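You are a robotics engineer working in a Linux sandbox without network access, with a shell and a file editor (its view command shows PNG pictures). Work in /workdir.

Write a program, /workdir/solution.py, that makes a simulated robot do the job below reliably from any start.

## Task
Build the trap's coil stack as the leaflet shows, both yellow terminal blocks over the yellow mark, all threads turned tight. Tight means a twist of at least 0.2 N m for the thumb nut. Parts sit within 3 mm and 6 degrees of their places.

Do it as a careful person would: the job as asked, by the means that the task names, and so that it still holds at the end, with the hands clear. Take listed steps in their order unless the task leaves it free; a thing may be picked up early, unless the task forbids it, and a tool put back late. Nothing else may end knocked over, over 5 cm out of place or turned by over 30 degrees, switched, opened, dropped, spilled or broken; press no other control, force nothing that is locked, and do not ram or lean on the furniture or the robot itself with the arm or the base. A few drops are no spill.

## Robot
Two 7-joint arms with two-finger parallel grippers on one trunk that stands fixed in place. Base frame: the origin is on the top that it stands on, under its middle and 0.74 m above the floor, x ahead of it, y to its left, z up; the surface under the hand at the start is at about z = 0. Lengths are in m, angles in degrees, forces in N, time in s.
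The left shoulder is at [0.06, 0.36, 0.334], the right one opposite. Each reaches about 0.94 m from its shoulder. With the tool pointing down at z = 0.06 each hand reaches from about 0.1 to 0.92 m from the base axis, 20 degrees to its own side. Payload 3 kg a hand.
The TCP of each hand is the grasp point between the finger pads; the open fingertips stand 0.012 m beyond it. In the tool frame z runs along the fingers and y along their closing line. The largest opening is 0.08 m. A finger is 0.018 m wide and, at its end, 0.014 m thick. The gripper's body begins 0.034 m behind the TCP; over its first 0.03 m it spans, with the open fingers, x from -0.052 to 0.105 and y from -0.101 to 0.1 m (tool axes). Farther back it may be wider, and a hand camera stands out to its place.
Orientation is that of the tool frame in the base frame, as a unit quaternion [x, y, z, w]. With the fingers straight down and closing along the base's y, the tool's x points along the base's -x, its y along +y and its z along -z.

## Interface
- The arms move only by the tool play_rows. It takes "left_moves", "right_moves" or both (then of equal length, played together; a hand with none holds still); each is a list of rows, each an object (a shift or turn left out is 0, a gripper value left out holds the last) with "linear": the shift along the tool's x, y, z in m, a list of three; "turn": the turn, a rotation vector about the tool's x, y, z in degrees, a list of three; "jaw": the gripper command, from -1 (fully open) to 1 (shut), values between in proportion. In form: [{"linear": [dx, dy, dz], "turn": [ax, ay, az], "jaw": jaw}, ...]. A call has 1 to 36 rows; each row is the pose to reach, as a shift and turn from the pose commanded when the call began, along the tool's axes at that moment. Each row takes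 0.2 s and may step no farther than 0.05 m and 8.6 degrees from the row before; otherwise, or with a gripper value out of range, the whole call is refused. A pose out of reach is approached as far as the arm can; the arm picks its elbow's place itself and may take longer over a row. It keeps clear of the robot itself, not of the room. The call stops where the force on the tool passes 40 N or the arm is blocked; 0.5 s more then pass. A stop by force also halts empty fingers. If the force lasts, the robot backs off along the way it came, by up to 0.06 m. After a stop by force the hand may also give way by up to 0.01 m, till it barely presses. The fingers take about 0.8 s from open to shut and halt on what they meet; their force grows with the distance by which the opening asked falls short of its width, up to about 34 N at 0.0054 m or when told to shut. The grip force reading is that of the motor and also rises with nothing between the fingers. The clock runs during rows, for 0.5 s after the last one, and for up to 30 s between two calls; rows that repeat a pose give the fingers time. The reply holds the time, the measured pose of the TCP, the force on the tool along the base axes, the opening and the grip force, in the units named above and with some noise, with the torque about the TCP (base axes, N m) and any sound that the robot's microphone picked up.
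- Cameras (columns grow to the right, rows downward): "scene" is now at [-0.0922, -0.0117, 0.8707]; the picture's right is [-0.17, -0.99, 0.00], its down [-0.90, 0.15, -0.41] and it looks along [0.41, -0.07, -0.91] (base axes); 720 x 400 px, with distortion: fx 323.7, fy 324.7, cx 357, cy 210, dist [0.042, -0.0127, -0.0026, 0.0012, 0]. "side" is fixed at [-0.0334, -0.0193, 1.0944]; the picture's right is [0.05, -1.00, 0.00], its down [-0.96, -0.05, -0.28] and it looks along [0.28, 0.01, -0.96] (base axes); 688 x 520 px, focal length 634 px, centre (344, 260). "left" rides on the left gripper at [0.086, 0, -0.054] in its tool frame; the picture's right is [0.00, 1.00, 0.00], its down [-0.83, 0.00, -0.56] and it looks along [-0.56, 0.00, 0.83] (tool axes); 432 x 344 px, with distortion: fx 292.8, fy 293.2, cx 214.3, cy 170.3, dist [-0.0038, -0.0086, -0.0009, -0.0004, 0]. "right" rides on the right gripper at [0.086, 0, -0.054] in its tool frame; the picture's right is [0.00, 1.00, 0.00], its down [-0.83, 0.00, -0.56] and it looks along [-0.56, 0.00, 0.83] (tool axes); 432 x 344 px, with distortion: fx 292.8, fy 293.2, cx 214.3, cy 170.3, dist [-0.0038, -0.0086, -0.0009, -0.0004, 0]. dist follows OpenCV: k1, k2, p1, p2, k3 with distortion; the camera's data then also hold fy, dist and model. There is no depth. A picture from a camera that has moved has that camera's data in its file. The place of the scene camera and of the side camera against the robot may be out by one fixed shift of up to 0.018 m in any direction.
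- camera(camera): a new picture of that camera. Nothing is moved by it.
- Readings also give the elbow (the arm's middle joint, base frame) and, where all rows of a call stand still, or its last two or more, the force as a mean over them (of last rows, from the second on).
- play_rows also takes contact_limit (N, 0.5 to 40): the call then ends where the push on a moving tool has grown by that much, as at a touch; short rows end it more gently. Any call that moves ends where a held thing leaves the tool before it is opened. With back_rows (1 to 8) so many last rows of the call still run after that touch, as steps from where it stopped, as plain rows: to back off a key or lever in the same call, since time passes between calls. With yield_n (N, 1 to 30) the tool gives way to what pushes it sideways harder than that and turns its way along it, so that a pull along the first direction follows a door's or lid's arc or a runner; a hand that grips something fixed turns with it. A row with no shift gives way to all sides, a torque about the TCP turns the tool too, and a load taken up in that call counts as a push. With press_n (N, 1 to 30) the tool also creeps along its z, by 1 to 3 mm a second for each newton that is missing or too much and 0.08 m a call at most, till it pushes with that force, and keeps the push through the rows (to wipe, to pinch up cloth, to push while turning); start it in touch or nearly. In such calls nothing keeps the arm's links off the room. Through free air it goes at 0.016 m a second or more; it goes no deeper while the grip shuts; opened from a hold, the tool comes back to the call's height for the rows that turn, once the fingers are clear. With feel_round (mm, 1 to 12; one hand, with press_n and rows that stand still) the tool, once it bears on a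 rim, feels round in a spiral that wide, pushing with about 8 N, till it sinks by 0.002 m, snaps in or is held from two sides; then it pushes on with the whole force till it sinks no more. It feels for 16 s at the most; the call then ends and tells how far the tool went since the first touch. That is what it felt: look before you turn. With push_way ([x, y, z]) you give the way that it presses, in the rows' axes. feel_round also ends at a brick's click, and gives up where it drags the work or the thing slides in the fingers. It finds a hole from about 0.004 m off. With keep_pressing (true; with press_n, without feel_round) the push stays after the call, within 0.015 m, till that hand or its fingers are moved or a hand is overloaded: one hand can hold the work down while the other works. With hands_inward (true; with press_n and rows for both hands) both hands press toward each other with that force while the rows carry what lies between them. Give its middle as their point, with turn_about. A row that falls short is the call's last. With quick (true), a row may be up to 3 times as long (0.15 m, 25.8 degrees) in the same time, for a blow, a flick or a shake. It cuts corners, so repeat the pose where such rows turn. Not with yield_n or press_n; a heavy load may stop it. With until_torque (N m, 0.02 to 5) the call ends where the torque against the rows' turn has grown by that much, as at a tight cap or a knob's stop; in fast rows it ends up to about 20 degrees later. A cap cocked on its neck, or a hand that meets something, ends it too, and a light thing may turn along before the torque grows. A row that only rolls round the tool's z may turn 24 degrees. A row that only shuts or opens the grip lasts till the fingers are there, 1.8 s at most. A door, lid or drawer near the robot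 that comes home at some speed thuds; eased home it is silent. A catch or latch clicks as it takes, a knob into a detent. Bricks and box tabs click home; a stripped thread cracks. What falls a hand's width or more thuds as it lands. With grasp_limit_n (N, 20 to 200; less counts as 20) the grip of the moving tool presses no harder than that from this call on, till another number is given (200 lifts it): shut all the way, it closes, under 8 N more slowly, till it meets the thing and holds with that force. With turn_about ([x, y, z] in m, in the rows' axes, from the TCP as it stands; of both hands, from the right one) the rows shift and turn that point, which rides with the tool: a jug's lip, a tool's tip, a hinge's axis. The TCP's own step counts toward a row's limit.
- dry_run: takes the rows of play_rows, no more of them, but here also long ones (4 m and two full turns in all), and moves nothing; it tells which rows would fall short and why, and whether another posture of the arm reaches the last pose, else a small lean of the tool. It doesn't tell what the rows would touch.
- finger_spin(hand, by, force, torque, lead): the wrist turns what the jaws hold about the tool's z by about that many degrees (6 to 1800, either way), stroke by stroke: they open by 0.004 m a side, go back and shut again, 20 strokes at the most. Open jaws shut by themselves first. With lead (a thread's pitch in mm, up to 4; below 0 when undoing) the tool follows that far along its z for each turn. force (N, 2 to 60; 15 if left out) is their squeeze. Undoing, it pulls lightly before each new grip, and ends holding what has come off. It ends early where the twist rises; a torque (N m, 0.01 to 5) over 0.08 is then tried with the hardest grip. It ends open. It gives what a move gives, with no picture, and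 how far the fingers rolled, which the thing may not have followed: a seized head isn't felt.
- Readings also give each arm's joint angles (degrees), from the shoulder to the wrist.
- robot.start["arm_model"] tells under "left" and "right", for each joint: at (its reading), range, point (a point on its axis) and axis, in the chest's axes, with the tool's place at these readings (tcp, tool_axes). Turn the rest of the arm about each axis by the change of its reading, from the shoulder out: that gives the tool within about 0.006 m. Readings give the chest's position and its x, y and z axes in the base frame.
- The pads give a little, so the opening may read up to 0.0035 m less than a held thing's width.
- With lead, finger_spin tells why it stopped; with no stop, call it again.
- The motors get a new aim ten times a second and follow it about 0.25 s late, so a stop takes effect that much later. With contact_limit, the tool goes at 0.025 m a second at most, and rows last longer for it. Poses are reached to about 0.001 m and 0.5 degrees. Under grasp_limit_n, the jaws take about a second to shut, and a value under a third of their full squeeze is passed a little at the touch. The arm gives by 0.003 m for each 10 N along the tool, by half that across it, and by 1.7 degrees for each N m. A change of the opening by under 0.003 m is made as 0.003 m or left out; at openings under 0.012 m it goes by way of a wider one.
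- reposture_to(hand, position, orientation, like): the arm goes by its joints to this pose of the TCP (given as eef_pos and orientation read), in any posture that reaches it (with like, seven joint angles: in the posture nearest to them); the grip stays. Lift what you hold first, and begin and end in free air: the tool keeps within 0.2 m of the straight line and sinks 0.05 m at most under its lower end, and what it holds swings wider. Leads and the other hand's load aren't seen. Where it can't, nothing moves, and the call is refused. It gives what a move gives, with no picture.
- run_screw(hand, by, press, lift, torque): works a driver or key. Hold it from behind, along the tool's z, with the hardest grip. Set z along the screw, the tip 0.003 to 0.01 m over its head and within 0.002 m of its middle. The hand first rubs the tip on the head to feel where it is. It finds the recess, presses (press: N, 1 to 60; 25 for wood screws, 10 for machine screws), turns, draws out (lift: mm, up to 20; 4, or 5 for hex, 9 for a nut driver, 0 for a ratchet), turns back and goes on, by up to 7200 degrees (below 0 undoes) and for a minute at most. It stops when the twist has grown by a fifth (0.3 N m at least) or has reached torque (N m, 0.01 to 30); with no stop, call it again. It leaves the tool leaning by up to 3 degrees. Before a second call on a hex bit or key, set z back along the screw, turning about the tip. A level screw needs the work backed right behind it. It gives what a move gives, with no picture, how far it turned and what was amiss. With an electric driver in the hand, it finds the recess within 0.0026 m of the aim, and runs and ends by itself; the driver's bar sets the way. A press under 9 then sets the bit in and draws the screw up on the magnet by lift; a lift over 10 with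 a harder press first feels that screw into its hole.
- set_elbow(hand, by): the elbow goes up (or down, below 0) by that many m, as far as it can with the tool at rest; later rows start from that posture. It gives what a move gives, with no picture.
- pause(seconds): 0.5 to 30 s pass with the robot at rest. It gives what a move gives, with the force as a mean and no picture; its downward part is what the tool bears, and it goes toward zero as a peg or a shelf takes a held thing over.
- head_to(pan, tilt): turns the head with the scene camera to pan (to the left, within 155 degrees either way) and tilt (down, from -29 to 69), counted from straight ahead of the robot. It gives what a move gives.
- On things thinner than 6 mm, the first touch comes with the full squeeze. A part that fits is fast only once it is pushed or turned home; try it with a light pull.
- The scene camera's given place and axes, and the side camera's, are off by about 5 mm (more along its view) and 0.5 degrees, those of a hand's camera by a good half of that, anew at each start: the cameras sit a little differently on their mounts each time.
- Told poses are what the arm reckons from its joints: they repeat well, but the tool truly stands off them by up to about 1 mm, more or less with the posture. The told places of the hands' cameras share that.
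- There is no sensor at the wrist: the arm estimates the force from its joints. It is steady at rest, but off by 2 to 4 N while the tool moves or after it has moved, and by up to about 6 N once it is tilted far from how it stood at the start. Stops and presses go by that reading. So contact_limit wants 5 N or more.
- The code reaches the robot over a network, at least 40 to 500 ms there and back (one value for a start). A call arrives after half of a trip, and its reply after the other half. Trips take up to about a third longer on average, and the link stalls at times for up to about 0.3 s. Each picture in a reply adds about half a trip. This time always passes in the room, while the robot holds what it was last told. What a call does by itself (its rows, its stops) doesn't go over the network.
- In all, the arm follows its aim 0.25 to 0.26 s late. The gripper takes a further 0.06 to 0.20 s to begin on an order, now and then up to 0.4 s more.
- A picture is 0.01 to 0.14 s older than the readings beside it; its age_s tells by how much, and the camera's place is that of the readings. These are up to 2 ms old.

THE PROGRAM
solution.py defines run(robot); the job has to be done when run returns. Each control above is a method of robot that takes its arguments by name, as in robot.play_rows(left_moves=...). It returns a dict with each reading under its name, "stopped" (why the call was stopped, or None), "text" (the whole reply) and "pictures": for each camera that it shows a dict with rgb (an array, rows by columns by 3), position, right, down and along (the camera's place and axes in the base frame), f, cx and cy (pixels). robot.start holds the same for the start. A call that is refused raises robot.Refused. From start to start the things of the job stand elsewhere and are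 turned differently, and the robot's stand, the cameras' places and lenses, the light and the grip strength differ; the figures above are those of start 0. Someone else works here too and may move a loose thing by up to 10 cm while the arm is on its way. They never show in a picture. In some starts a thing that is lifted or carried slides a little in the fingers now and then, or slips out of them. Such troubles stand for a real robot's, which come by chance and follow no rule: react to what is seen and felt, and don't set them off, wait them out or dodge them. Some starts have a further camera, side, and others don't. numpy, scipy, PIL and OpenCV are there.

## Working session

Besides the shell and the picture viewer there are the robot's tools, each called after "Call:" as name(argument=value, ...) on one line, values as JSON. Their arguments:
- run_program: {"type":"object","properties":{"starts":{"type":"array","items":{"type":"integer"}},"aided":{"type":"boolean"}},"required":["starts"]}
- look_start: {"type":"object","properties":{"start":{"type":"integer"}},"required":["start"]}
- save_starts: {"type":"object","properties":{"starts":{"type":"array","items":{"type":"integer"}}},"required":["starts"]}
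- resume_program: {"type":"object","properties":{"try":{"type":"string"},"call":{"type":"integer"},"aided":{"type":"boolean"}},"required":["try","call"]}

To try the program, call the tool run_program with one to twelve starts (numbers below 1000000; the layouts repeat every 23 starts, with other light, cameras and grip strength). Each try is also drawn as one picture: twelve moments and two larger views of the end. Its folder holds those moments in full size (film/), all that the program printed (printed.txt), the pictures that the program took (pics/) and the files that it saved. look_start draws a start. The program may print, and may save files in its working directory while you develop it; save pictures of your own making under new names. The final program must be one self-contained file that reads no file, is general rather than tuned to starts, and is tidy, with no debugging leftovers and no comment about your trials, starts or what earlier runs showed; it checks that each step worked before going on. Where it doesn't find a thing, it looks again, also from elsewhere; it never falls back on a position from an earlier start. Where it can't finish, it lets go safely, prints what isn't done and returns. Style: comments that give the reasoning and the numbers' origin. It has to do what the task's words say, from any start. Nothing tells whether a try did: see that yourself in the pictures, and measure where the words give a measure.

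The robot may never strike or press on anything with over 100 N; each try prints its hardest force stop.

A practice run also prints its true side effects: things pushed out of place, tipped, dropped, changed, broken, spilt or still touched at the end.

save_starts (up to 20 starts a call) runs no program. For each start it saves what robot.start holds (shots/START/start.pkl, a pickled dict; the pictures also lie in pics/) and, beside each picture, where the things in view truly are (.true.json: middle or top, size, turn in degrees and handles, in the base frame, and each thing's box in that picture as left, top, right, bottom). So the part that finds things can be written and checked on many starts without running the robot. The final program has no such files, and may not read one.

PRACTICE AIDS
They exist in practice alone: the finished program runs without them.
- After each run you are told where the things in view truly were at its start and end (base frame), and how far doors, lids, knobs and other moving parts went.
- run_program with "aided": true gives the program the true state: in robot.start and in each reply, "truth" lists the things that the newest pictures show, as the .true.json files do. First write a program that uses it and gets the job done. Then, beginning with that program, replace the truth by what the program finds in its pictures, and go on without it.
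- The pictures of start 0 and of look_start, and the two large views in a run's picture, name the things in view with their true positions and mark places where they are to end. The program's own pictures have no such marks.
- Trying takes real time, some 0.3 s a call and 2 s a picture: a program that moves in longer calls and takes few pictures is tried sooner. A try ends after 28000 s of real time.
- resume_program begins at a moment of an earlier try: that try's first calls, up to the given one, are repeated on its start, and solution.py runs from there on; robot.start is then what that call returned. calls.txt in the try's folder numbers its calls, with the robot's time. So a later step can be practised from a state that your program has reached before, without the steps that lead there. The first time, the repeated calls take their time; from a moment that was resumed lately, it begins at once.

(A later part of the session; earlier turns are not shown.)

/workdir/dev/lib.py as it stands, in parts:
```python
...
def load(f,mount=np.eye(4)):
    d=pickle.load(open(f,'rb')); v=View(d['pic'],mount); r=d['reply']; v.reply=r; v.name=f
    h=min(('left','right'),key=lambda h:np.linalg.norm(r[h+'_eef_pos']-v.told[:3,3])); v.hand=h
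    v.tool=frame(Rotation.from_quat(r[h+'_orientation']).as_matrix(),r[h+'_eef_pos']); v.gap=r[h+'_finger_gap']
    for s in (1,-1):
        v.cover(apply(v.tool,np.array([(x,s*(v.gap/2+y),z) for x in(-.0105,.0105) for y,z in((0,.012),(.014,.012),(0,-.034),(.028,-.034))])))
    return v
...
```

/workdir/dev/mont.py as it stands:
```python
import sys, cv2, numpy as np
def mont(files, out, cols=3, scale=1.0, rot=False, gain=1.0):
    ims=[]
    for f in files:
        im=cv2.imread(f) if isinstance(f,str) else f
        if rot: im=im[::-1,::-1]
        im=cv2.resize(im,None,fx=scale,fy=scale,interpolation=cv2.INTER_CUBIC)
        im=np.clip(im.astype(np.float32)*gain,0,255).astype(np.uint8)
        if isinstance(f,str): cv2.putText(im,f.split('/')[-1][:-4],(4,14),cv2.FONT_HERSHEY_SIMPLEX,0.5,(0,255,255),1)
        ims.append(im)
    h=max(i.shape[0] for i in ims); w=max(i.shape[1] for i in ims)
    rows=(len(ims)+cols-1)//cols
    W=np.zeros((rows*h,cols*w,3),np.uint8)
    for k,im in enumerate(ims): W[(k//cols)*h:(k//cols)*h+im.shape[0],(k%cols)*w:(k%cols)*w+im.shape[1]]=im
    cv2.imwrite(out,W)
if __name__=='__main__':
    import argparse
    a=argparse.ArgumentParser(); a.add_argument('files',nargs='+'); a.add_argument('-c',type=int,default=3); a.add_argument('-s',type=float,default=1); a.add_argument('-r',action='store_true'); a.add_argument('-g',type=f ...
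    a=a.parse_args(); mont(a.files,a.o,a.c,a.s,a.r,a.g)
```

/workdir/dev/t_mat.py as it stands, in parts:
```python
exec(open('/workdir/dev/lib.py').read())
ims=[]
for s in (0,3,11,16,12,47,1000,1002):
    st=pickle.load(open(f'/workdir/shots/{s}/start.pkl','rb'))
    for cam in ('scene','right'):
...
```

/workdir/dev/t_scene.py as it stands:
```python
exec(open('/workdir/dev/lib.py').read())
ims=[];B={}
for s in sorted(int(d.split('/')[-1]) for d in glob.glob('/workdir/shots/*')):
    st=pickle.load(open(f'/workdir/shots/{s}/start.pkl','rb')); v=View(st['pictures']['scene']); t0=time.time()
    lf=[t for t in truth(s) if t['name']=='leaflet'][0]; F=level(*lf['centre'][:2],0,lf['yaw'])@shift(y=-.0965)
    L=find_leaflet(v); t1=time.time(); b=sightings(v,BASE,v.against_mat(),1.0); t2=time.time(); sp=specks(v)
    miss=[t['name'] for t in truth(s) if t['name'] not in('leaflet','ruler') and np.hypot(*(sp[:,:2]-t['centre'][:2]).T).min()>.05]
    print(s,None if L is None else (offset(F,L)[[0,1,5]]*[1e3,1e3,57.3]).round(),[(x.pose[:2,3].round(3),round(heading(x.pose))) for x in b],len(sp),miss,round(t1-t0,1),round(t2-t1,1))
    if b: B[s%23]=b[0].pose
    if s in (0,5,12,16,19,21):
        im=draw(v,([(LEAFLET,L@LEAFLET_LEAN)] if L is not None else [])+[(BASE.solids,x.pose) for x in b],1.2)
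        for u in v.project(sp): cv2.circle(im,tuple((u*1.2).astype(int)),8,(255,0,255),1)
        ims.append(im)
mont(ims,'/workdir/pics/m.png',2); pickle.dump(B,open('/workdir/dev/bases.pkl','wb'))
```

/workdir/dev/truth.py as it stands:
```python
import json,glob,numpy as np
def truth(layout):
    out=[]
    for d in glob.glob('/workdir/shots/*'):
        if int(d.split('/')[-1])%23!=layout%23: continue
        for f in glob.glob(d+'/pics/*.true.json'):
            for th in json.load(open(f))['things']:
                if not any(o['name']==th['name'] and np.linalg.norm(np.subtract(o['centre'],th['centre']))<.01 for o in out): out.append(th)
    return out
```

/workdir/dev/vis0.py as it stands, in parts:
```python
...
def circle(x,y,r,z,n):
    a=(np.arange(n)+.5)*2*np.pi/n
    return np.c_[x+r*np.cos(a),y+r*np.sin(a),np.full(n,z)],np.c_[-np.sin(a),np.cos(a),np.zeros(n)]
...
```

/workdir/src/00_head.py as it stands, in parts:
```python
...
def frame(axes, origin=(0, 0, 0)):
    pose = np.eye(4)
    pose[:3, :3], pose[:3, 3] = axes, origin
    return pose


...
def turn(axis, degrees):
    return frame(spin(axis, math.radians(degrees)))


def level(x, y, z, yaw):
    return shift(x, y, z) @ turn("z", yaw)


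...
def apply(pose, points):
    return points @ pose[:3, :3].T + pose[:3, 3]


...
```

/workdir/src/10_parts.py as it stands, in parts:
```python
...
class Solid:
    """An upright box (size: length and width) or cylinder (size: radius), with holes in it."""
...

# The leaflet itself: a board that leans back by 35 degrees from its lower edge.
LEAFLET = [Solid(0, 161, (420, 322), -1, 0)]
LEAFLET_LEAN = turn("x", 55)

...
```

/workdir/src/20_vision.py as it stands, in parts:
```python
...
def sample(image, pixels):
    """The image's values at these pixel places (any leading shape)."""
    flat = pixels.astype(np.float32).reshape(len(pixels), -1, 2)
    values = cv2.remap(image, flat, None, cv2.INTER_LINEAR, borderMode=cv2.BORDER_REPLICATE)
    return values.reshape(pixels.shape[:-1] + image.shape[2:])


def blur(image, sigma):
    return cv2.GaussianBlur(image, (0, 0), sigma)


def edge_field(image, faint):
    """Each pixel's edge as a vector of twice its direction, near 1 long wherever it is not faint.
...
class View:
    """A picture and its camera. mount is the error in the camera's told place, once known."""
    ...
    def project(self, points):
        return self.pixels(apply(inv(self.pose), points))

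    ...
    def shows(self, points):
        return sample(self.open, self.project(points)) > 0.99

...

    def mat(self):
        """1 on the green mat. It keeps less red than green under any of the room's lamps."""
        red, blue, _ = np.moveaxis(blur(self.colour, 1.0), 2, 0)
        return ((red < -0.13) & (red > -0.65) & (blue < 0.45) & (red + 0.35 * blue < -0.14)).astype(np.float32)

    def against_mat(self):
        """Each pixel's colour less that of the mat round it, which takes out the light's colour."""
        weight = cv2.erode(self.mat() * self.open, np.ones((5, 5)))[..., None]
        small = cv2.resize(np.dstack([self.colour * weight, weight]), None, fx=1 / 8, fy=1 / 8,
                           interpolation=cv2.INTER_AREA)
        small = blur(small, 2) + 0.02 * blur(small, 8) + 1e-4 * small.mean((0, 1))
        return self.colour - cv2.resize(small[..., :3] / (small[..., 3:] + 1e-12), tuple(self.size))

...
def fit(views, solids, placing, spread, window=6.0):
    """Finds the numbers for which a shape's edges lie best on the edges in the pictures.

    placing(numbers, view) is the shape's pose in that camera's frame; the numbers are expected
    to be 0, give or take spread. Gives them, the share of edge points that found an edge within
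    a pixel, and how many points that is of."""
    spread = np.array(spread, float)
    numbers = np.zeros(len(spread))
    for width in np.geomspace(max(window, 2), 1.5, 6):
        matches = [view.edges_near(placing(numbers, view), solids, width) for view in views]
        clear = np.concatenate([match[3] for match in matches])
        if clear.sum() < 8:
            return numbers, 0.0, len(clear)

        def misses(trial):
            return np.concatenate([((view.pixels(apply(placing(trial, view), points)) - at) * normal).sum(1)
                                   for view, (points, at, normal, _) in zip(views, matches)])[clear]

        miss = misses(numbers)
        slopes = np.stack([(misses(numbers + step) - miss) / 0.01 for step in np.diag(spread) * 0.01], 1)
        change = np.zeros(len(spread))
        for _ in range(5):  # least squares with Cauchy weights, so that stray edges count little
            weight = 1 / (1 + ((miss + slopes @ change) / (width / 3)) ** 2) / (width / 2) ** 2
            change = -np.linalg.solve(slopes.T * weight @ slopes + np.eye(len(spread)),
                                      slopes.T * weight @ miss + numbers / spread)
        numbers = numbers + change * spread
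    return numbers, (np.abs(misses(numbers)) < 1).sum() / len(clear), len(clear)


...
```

View /workdir/pics/m.png

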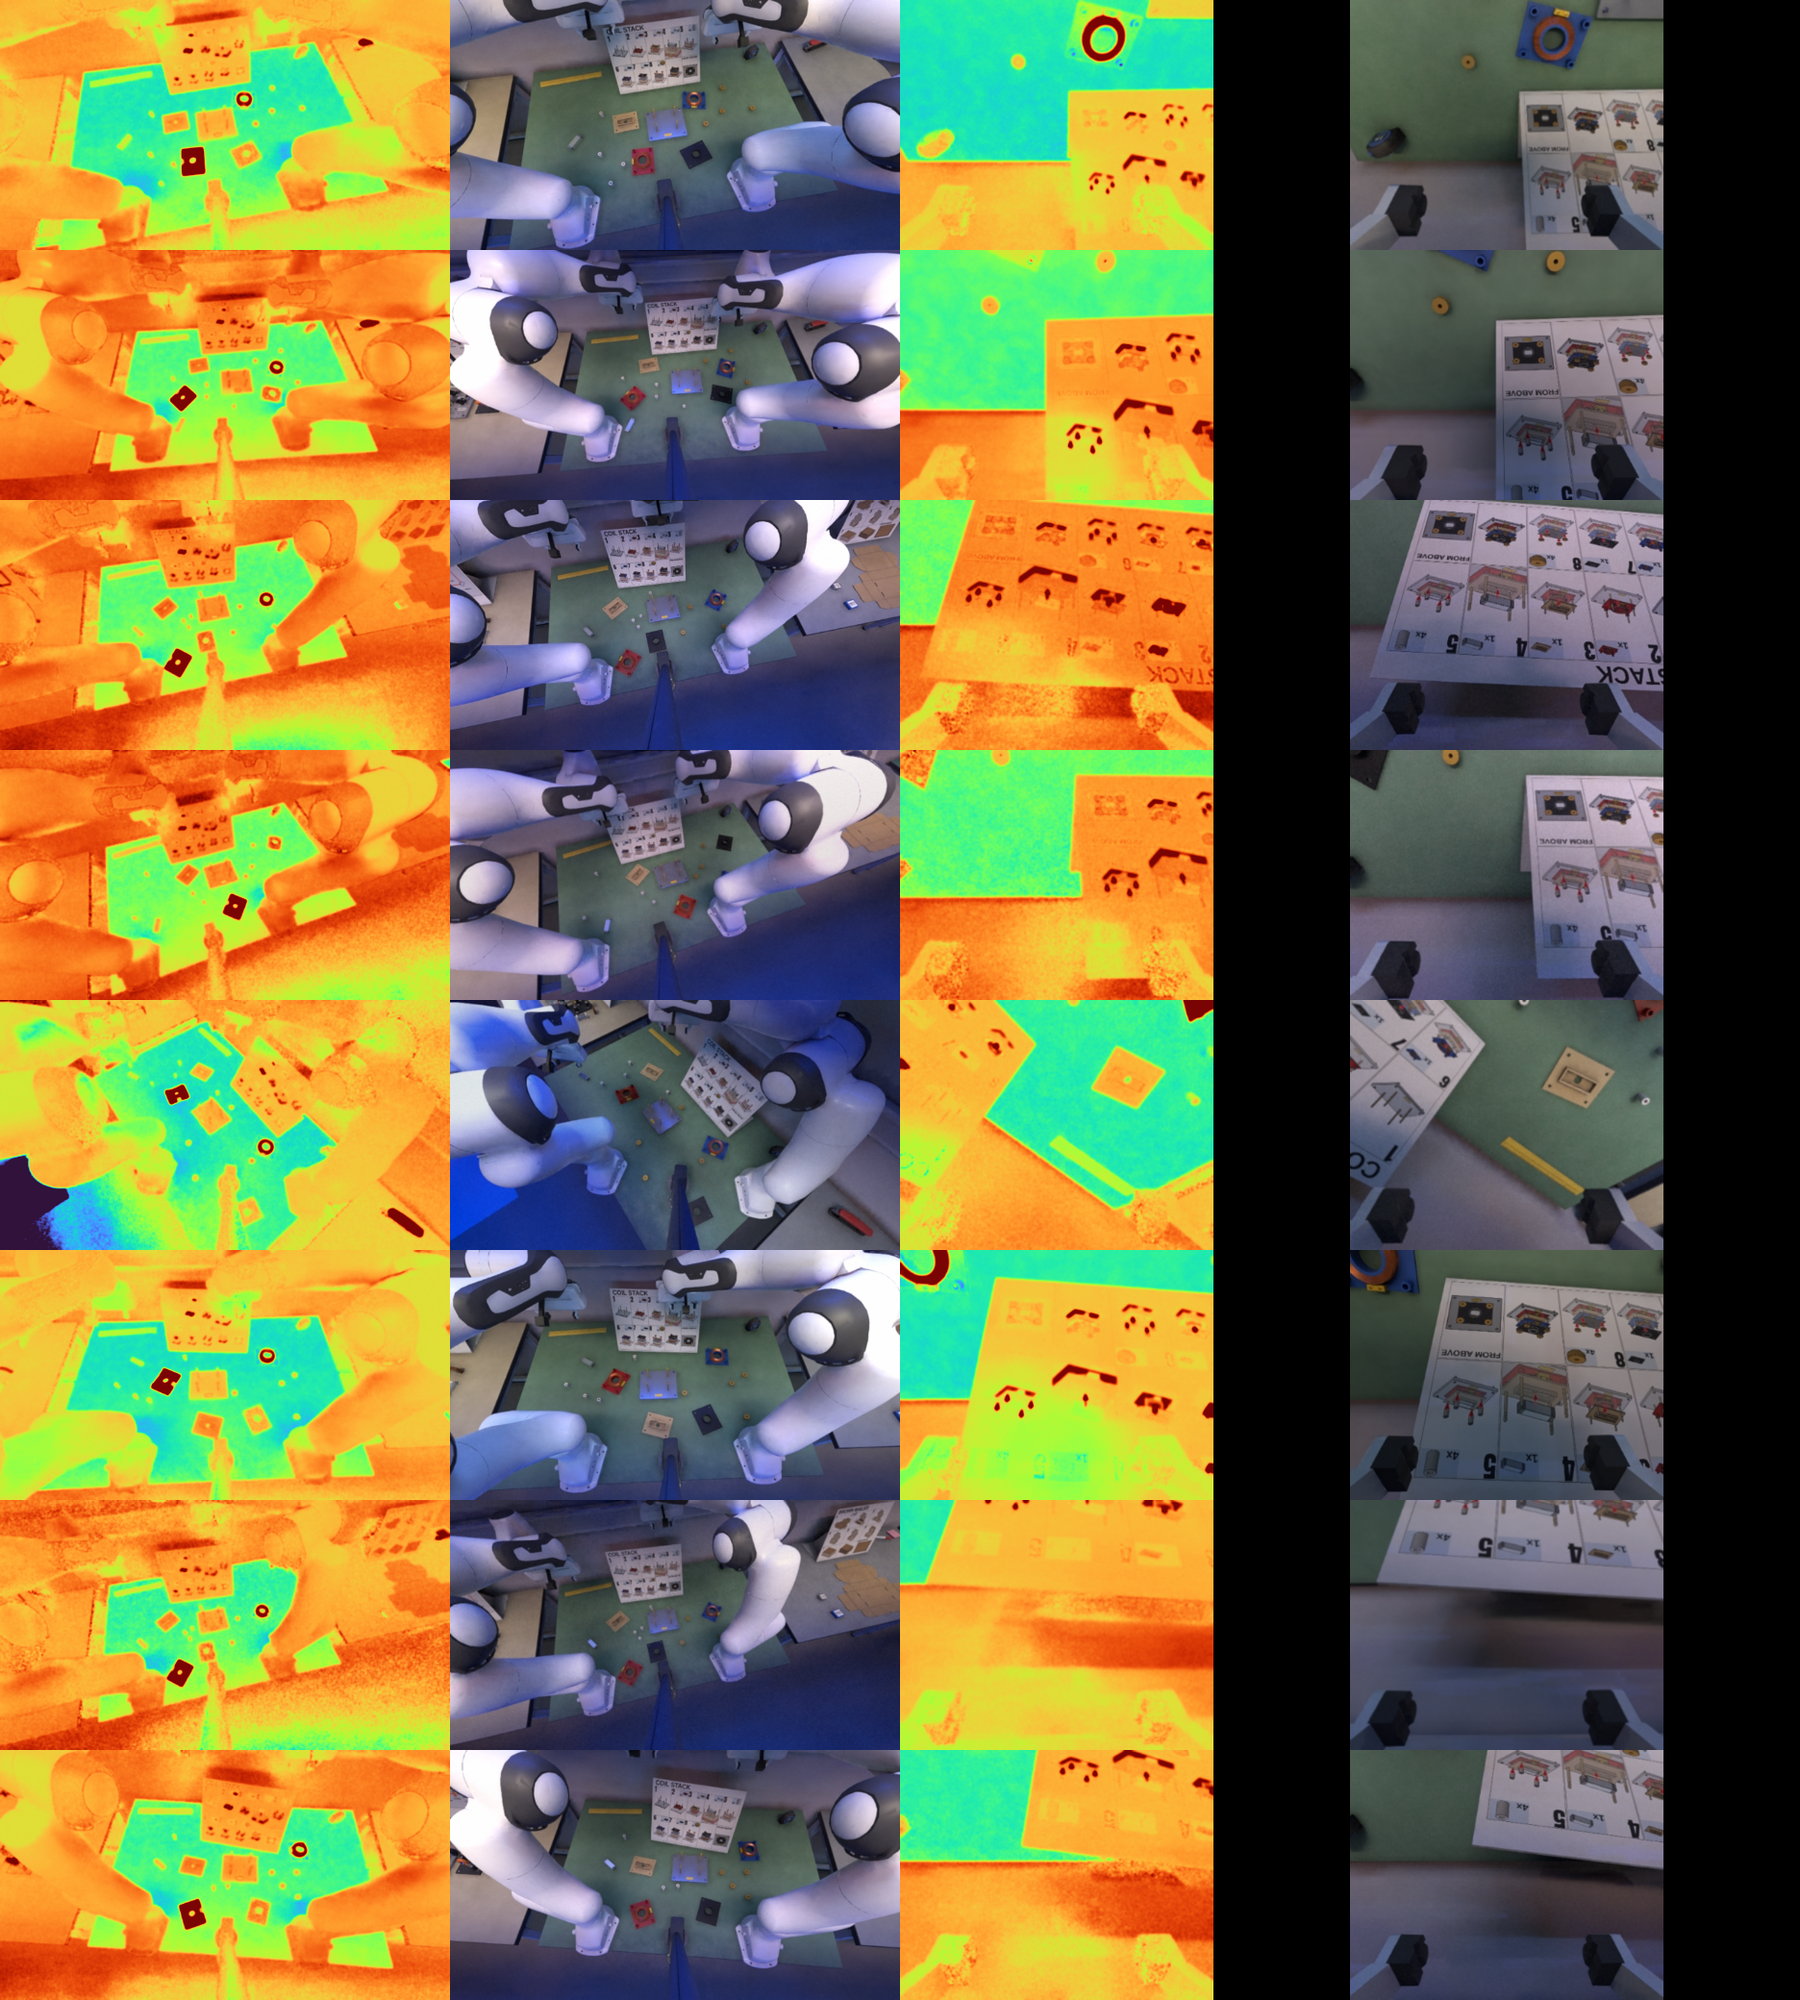

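```bash
cd /workdir; python - <<'E'
import re
p='src/20_vision.py'; s=open(p).read()
a=s.index('    def mat(self):'); b=s.index('    def against_mat(self):')
s=s[:a]+'''    def mat(self):
        """1 on the mat: the greenest of what shows, by some 0.25 in log colour, under any lamp."""
        red, blue, _ = np.moveaxis(blur(self.colour, 1.0), 2, 0)
        purple = np.where(np.abs(blue) < 0.55, red + 0.25 * blue, 1)
        return (purple < np.percentile(purple[self.open > 0], 5) + 0.15).astype(np.float32)

'''+s[b:]
open(p,'w').write(s)
E
cat > dev/t_leaf.py <<'E'
exec(open('/workdir/dev/lib.py').read())
import pickle
B=pickle.load(open('/workdir/dev/bases.pkl','rb'))
from scipy.optimize import minimize
data=[]
for s in (0,1,2,4,5,6,7,8,9,10,13,47,1000,1002):
    st=pickle.load(open(f'/workdir/shots/{s}/start.pkl','rb'))
    lf=[t for t in truth(s) if t['name']=='leaflet'][0]; C=level(*lf['centre'][:2],0,lf['yaw'])
    for cam in ('left','right'):
        v=View(st['pictures'][cam]); data.append((v,C,blur(edge_field(v.logs,0.04),1.5)))
def score(p,parts=(0,1,2,3)):
    y0,z0,y1,z1,w=p
    tot=0;n=0
    t=np.linspace(.03,.97,30)[:,None]
    cs=np.array([(-w,y0,z0),(w,y0,z0),(w,y1,z1),(-w,y1,z1)])
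    for v,C,f in data:
        for k in parts:
            a,b=cs[k],cs[(k+1)%4]; P=apply(C,a+t*(b-a)); at=v.project(P); d=v.project(P+apply(frame(C[:3,:3]),(b-a)*.01))-at
            ok=v.shows(P); fa=2*np.arctan2(d[:,0],-d[:,1])
            tot+=((sample(f,at)*np.c_[np.cos(fa),np.sin(fa)]).sum(1)*ok).sum()
    return tot
best=[]
for y1 in np.arange(.02,.11,.01):
  for z1 in np.arange(.22,.29,.01):
    best.append((score((-.0965,.0,y1,z1,.21)),y1,z1))
print(sorted(best)[-5:])
r=minimize(lambda p:-score(np.array(p)/100),[-9.65,.1,max(best)[1]*100,max(best)[2]*100,21],method='Nelder-Mead',options=dict(initial_simplex=np.array([-9.65,.1,max(best)[1]*100,max(best)[2]*100,21])+np.vstack([np.zeros(5),np.eye(5)*.5]),maxfev=500)); print(r.x,r.fun)
y0,z0,y1,z1,w=r.x; print(np.hypot(y1-y0,z1-z0),np.degrees(np.arctan2(z1-z0,y1-y0)))
E
python dev/t_leaf.py
```

```text
[(np.float64(732.5229547317922), np.float64(0.02), np.float64(0.22)), (np.float64(753.2230343020475), np.float64(0.049999999999999996), np.float64(0.27)), (np.float64(762.8943540382385), np.float64(0.049999999999999996), np.float64(0.23)), (np.float64(791.6783456660934), np.float64(0.06), np.float64(0.26)), (np.float64(803.6164794711283), np.float64(0.039999999999999994), np.float64(0.24000000000000002))]
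[-9.498 -0.145  3.988 23.826 20.951] -826.1370227639496
27.504432190084678 60.63890106533765
```

```bash
cd /workdir; cat > dev/t_leaf2.py <<'E'
exec(open('/workdir/dev/lib.py').read())
ims=[]
for s,cam in ((0,'right'),(12,'right'),(1002,'right'),(1002,'scene'),(12,'scene'),(5,'scene')):
    st=pickle.load(open(f'/workdir/shots/{s}/start.pkl','rb'))
    lf=[t for t in truth(s) if t['name']=='leaflet'][0]; C=level(*lf['centre'][:2],0,lf['yaw'])
    v=View(st['pictures'][cam]); k=2 if cam!='scene' else 3
    im=np.clip(cv2.resize(v.image[:,:,::-1],None,fx=k,fy=k,interpolation=cv2.INTER_CUBIC)*1.5,0,255).astype(np.uint8)
    for (y0,z0,y1,z1),col in (((-.0965,0,.04,.238),(0,255,0)),((-.0965,0,.0375,.265),(0,0,255)),((-.0965,0,.074,.243),(255,0,0))):
        w=.21; cs=np.array([(-w,y0,z0),(w,y0,z0),(w,y1,z1),(-w,y1,z1)]); t=np.linspace(0,1,40)[:,None]
        for j in range(4):
            for u in v.project(apply(C,cs[j]+t*(cs[(j+1)%4]-cs[j]))): cv2.circle(im,tuple((u*k+.5).astype(int)),1,col,-1)
    if cam=='scene':
        c=(v.project(apply(C,np.array([0,0,.13])))*k).astype(int); x=max(c[0]-432,0); y=max(c[1]-344,0); im=im[y:y+688,x:x+864]
    ims.append(im)
mont(ims,'/workdir/pics/m.png',3,.75)
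E
python dev/t_leaf2.py
```

```text
(no output)
```

View /workdir/pics/m.png

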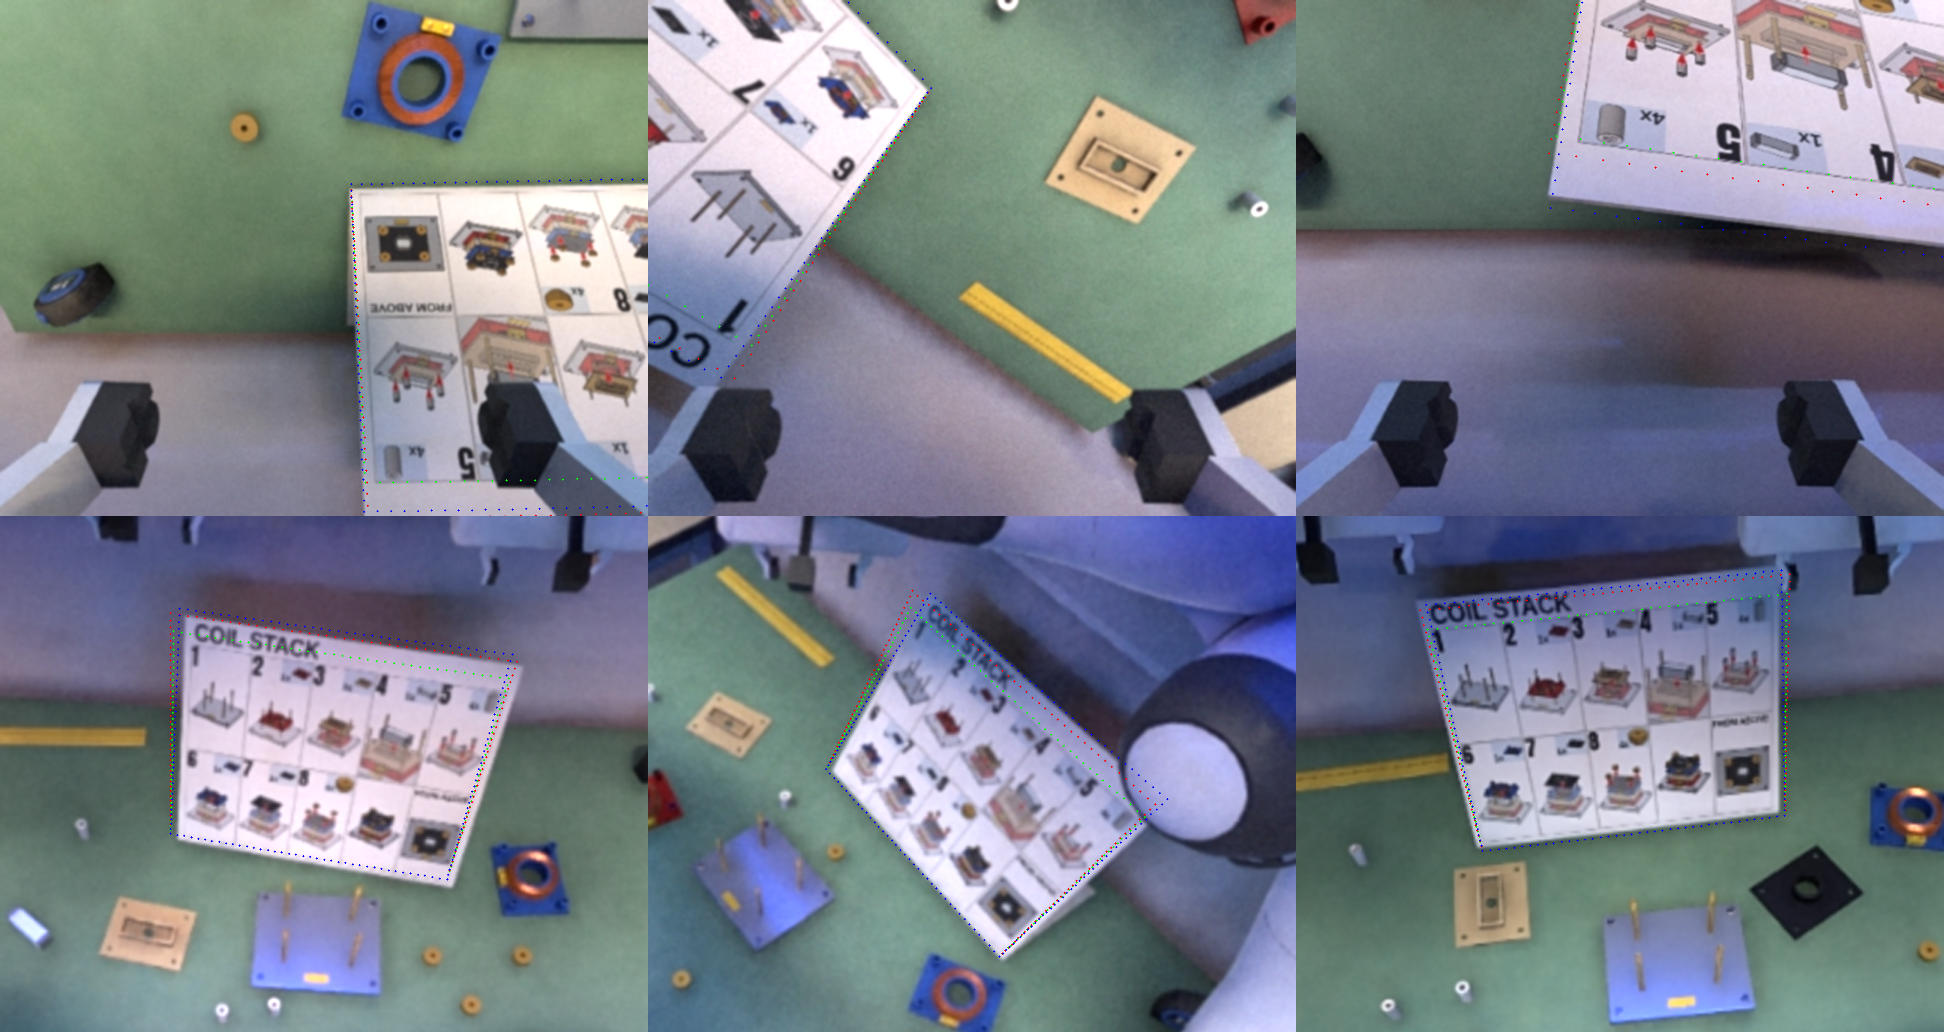

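```bash
cd /workdir; python - <<'E'
p='src/10_parts.py'; s=open(p).read()
s=s.replace("leans back by 35 degrees","leans back by 30 degrees").replace("Solid(0, 161, (420, 322), -1, 0)","Solid(0, 151.5, (420, 303), -1, 0)").replace('turn("x", 55)','turn("x", 60)')
open(p,'w').write(s)
E
python dev/t_scene.py
```

```text
0 [ -0. -10.   0.] [(array([ 0.337, -0.05 ]), -90)] 20 ['blue coil', 'tape measure'] 0.6 1.8
1 [  7. -17.   1.] [(array([0.332, 0.047]), -90)] 14 ['cell cradle', 'tape measure'] 0.5 1.4
2 [4. 7. 0.] [(array([0.351, 0.144]), -90)] 17 ['spacer sleeve'] 0.5 1.5
3 [5. 0. 0.] [(array([ 0.297, -0.106]), -90)] 14 ['thumb nut'] 0.5 1.5
4 [-4.  4.  1.] [(array([ 0.35 , -0.046]), -90)] 14 ['red coil', 'tape measure'] 0.5 1.5
5 [-8. 11.  0.] [(array([ 0.355, -0.043]), -90)] 12 ['red coil', 'thumb nut'] 0.5 1.3
6 [4. 2. 0.] [(array([0.349, 0.048]), -90)] 13 ['spacer sleeve', 'spacer sleeve'] 0.5 1.6
7 [ 8. 16. -0.] [(array([ 0.362, -0.157]), -90)] 14 ['thumb nut'] 0.5 1.5
8 [0. 2. 0.] [(array([ 0.346, -0.149]), -90)] 16 ['cell cradle', 'clamp plate', 'thumb nut'] 0.5 1.6
9 [-1. -2.  0.] [(array([0.342, 0.15 ]), -90)] 12 ['cell cradle', 'spacer sleeve'] 0.5 2.7
10 [ 3. -8.  1.] [(array([0.336, 0.144]), -89)] 12 ['red coil', 'spacer sleeve'] 0.5 1.5
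11 [-8.  8.  0.] [(array([ 0.356, -0.042]), -90)] 11 ['red coil', 'clamp plate', 'spacer sleeve', 'thumb nut', 'thumb nut'] 0.5 2.6
12 [ 5.  5. -1.] [(array([0.351, 0.133]), -135)] 15 ['clamp plate'] 0.5 1.8
13 [-8.  5.  1.] [(array([ 0.353, -0.042]), -90)] 16 ['spacer sleeve', 'tape measure'] 0.6 1.8
14 [-8.  3.  0.] [(array([0.346, 0.056]), -90)] 14 [] 0.5 1.4
15 [-5. -4. -0.] [(array([0.344, 0.152]), -90)] 17 ['red coil', 'blue coil'] 0.6 1.6
16 [ 9. -3. -0.] [(array([ 0.345, -0.157]), -90)] 16 ['blue coil', 'thumb nut'] 0.6 1.6
17 [-6.  1. -0.] [(array([0.346, 0.055]), -90)] 16 ['spacer sleeve'] 0.6 1.4
18 [-11.  14.  -0.] [(array([ 0.358, -0.139]), -90)] 16 ['clamp plate', 'tape measure'] 0.6 1.9
19 [ 1. -3. -0.] [(array([0.291, 0.001]), -90)] 20 ['clamp plate', 'spacer sleeve'] 0.6 1.9
20 [ 2. 10.  1.] [(array([ 0.358, -0.051]), -90)] 20 ['red coil', 'thumb nut', 'tape measure'] 0.6 1.9
21 [-15.   3.  -1.] [(array([0.352, 0.162]), -90)] 15 ['red coil'] 0.6 1.6
22 [3. 4. 0.] [(array([0.348, 0.146]), -90)] 15 ['red coil', 'cell cradle', 'clamp plate'] 0.5 1.5
23 [-8.  0.  0.] [(array([ 0.346, -0.043]), -90)] 14 ['blue coil', 'tape measure'] 0.6 1.4
24 [-5.  8.  0.] [(array([0.358, 0.055]), -90)] 13 ['cell cradle', 'thumb nut', 'tape measure'] 0.5 1.4
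35 [ 8.  7. -1.] [(array([0.346, 0.128]), -135)] 15 ['clamp plate'] 0.5 1.9
47 [ -5. -12.   1.] [(array([0.335, 0.055]), -90)] 16 ['cell cradle', 'tape measure'] 0.5 1.3
58 [ 8. -1.  0.] [(array([0.341, 0.135]), -135)] 15 ['clamp plate'] 0.5 1.5
1000 [-4.  4.  0.] [(array([ 0.35 , -0.046]), -90)] 10 ['red coil', 'clamp plate', 'spacer sleeve', 'thumb nut', 'thumb nut'] 0.6 1.7
1001 [-3.  1. -0.] [(array([0.355, 0.142]), -134)] 13 ['clamp plate', 'spacer sleeve'] 0.5 1.5
1002 [10. -2. -1.] [(array([ 0.34 , -0.057]), -90)] 15 ['spacer sleeve', 'tape measure'] 0.5 1.4
```

```bash
cd /workdir; sed -n 1,60p dev/base0.py; cat runs/009_start0/printed.txt | cut -c1-260 | tail -60; tail -5 runs/009_start0/calls.txt | cut -c1-200
```

```text
import math, time, pickle, os
import numpy as np, cv2
from scipy.spatial.transform import Rotation as Rot

def down(yaw):
    # tool pointing down; yaw = heading of the tool's -x (the way the camera looks)
    return Rot.from_euler('z', yaw, degrees=True).as_matrix() @ np.diag([-1., 1., -1.])

class Bot:
    def __init__(s, robot):
        s.r = robot; s.last = robot.start; s.n = 0
    def pose(s, h):
        return np.array(s.last[h+'_eef_pos']), Rot.from_quat(s.last[h+'_orientation']).as_matrix()
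    def call(s, name, **kw):
        t=time.time()
        r = getattr(s.r, name)(**kw)
        if 'left_eef_pos' in r: s.last = r
        s.rt=time.time()-t
        return r
    def rows(s, h, p, R, jaw=None, step=0.045, astep=8.0, hold=0):
        p0, R0 = s.pose(h)
        d = R0.T @ (np.asarray(p) - p0); rv = Rot.from_matrix(R0.T @ R).as_rotvec(degrees=True)
        n = max(1, math.ceil(np.linalg.norm(d)/step), math.ceil(np.linalg.norm(rv)/astep))
        out = [dict(linear=(d*k/n).tolist(), turn=(rv*k/n).tolist()) for k in range(1, n+1)]
        out += [dict(out[-1]) for _ in range(hold)]
        if jaw is not None:
            for o in out: o['jaw'] = jaw
        return out
    def move(s, h, p, R, jaw=None, step=0.045, astep=8.0, hold=0, **kw):
        while True:
            rows = s.rows(h, p, R, jaw, step, astep, hold)
            r = s.call('play_rows', **{h+'_moves': rows[:36]}, **kw)
            if len(rows) <= 36 or r['stopped']: break
        pp, RR = s.pose(h)
        print(f"move {h} t={r['time_s']} rt={s.rt:.1f} err={np.round((pp-p)*1000,1)} ang={np.round(Rot.from_matrix(RR@R.T).as_rotvec(degrees=True),2)} F={r[h+'_contact_force']} gap={r[h+'_finger_gap']} gf={r[h+'_finger_force']} q={r[h+'_joint angles']} stop={r['stopped']} pics={list(r.get('pictures',{}))}")
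        return r
    def snap(s, cam, tag):
        r = s.call('camera', camera=cam)
        pic = r['pictures'][cam]
        s.n += 1
        pickle.dump(dict(pic=pic, reply={k:v for k,v in s.last.items() if k!='pictures'}), open(f'v{s.n:03d}_{tag}.pkl','wb'))
        cv2.imwrite(f'v{s.n:03d}_{tag}.png', pic['rgb'][:,:,::-1])
        return pic
CAM = np.array([0.086,0,-0.054]); LOOK=np.array([-0.5621,0,0.827])
def look_pose(target, dist, yaw, pitch):
    # pitch: degrees that the view axis is off vertical (34.2 with tool down)
    R = down(yaw) @ Rot.from_euler('y', 34.2-pitch, degrees=True).as_matrix()
    c = np.asarray(target) - R@LOOK*dist
    return c - R@CAM, R
jaw      t=178 z=31.1 e=[-0.1 -0.5  0.1] a=[-0.1 -0.1  0.1] F=[2.2, -0.5, 1.7] gap=0.0142 gf=33.9 
lift     t=181 z=199.8 e=[ 0.7 -0.6 -0.2] a=[-0.1 -0.1  0.1] F=[1.1, 0.1, 0.7] gap=0.0142 gf=34.3 
enter    t=189 z=131.4 e=[0.3 0.1 0.4] a=[0.  0.  0.2] F=[2.6, 0.2, 2.6] gap=0.0142 gf=34.0 
seat     t=192 z=76.4 e=[0.2 0.  0.4] a=[0.  0.  0.2] F=[1.0, 1.3, 0.4] gap=0.0142 gf=33.8 
jaw      t=194 z=76.4 e=[ 0.1 -0.1  0.4] a=[0.  0.  0.2] F=[1.1, 1.2, 0.6] gap=0.0343 gf=0.0 
jaw      t=205 z=18.3 e=[-0.1 -0.4  0.3] a=[-0.  -0.1  0.1] F=[1.3, 0.0, 3.0] gap=0.0739 gf=33.6 
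lift     t=207 z=116.0 e=[ -0.1  -0.1 -84. ] a=[ 0.1 -0.1 -0. ] F=[1.9, 0.7, 1.8] gap=0.0238 gf=0.1 stopped in row 6 (right hand): the held thing left the tool; the commanded pose is now the measured one
enter    t=214 z=117.7 e=[ 0.1  0.1 -0.3] a=[-0.1  0.  -0. ] F=[0.7, -0.4, 0.8] gap=0.0 gf=26.2 
seat     t=216 z=85.0 e=[ 0.2 -0.1  0. ] a=[-0.1  0.  -0. ] F=[1.4, -0.1, 1.9] gap=0.0 gf=26.6 
jaw      t=218 z=85.2 e=[ 0.2 -0.1  0.2] a=[-0.1  0.  -0. ] F=[1.1, -0.1, 1.7] gap=0.0795 gf=0.1 
jaw      t=229 z=212.5 e=[  1.4   3.1 194.5] a=[-0.2  0.1  0. ] F=[0.6, 0.6, 1.1] gap=0.0 gf=23.9 
lift     t=233 z=474.7 e=[  3.8   4.4 194.7] a=[-0.5  0.3  0. ] F=[1.7, 0.5, 0.3] gap=0.0 gf=23.6 
enter    t=243 z=118.0 e=[-0.1 -0.1  0. ] a=[-0.2  0.1 -0. ] F=[0.7, 0.3, 2.3] gap=0.0 gf=23.4 
seat     t=244 z=107.5 e=[0.1 0.  0.5] a=[-0.2  0.1  0.1] F=[1.7, 1.0, 1.6] gap=0.0 gf=23.9 
jaw      t=246 z=107.6 e=[ 0.  -0.2  0.6] a=[ 0.1 -0.1 -0. ] F=[2.0, 0.4, 1.4] gap=0.0584 gf=0.0 
jaw      t=257 z=14.9 e=[ 0.4  0.2 -0.1] a=[-0.1  0.1  0.2] F=[0.9, -0.8, 1.4] gap=0.0251 gf=33.9 
lift     t=260 z=199.5 e=[-0.4  0.3 -0.5] a=[0.  0.2 0.2] F=[0.7, -0.1, 1.3] gap=0.0251 gf=33.5 
enter    t=268 z=116.9 e=[0.4 0.2 1.9] a=[-0.1  0.2  0.2] F=[3.1, 0.7, 1.0] gap=0.0248 gf=34.2 stopped in row 7 (right hand): the force on the tool changed by as much as was asked; the commanded pose now lies on the row's line, as far along as the tool got
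time_s: 329.1
right_eef_pos: [0.3859, -0.0969, 0.1149]
right_orientation: [0.503, 0.864, 0.006, -0.002]
right_contact_force: [2.0, 1.3, 0.5]
right_mean force: [1.8, 1.41, 0.53]
right_wrist_torque: [-0.17, 0.17, -0.05]
right_finger_gap: 0.0389
right_finger_force: 0.0
right_joint angles: [27.2, 4.1, 11.3, 153.3, -1.1, 22.2, 100.0]
right_elbow: [0.1441, -0.2981, 0.6428]
fingers rolled: 960.0
strokes: 6
['stopped', 'text', 'time_s', 'chest position', 'chest axes', 'head pan, tilt', 'fingers rolled', 'strokes', 'pictures']
time_s: 391.0
right_eef_pos: [0.3858, -0.0971, 0.113]
right_orientation: [0.506, 0.862, 0.003, 0.002]
right_contact_force: [2.2, 1.8, 0.6]
right_mean force: [2.09, 1.86, 0.66]
right_wrist_torque: [-0.21, 0.23, 0.18]
right_finger_gap: 0.0399
right_finger_force: 0.1
right_joint angles: [26.7, 4.5, 11.7, 153.2, -2.7, 22.1, 101.7]
right_elbow: [0.1461, -0.2981, 0.643]
fingers rolled: 900.0
strokes: 6
['stopped', 'text', 'time_s', 'chest position', 'chest axes', 'head pan, tilt', 'fingers rolled', 'strokes', 'pictures']
time_s: 428.3
right_eef_pos: [0.3859, -0.0971, 0.1122]
right_orientation: [-0.108, 0.994, 0.001, 0.005]
right_contact_force: [1.6, -0.6, 1.9]
right_mean force: [1.58, -0.55, 1.81]
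right_wrist_torque: [0.04, 0.24, 0.12]
right_finger_gap: 0.0389
right_finger_force: 0.0
right_joint angles: [21.3, 4.7, 16.8, 153.2, -4.2, 21.7, 29.6]
right_elbow: [0.1491, -0.2999, 0.6421]
fingers rolled: 340.0
strokes: 4
stopped: the twist at the wrist rose to the torque asked for
['stopped', 'text', 'time_s', 'chest position', 'chest axes', 'head pan, tilt', 'fingers rolled', 'strokes', 'pictures']
171 329.3 s camera
172 391.0 s finger_spin
173 391.2 s camera
174 428.3 s finger_spin
175 428.5 s camera
```

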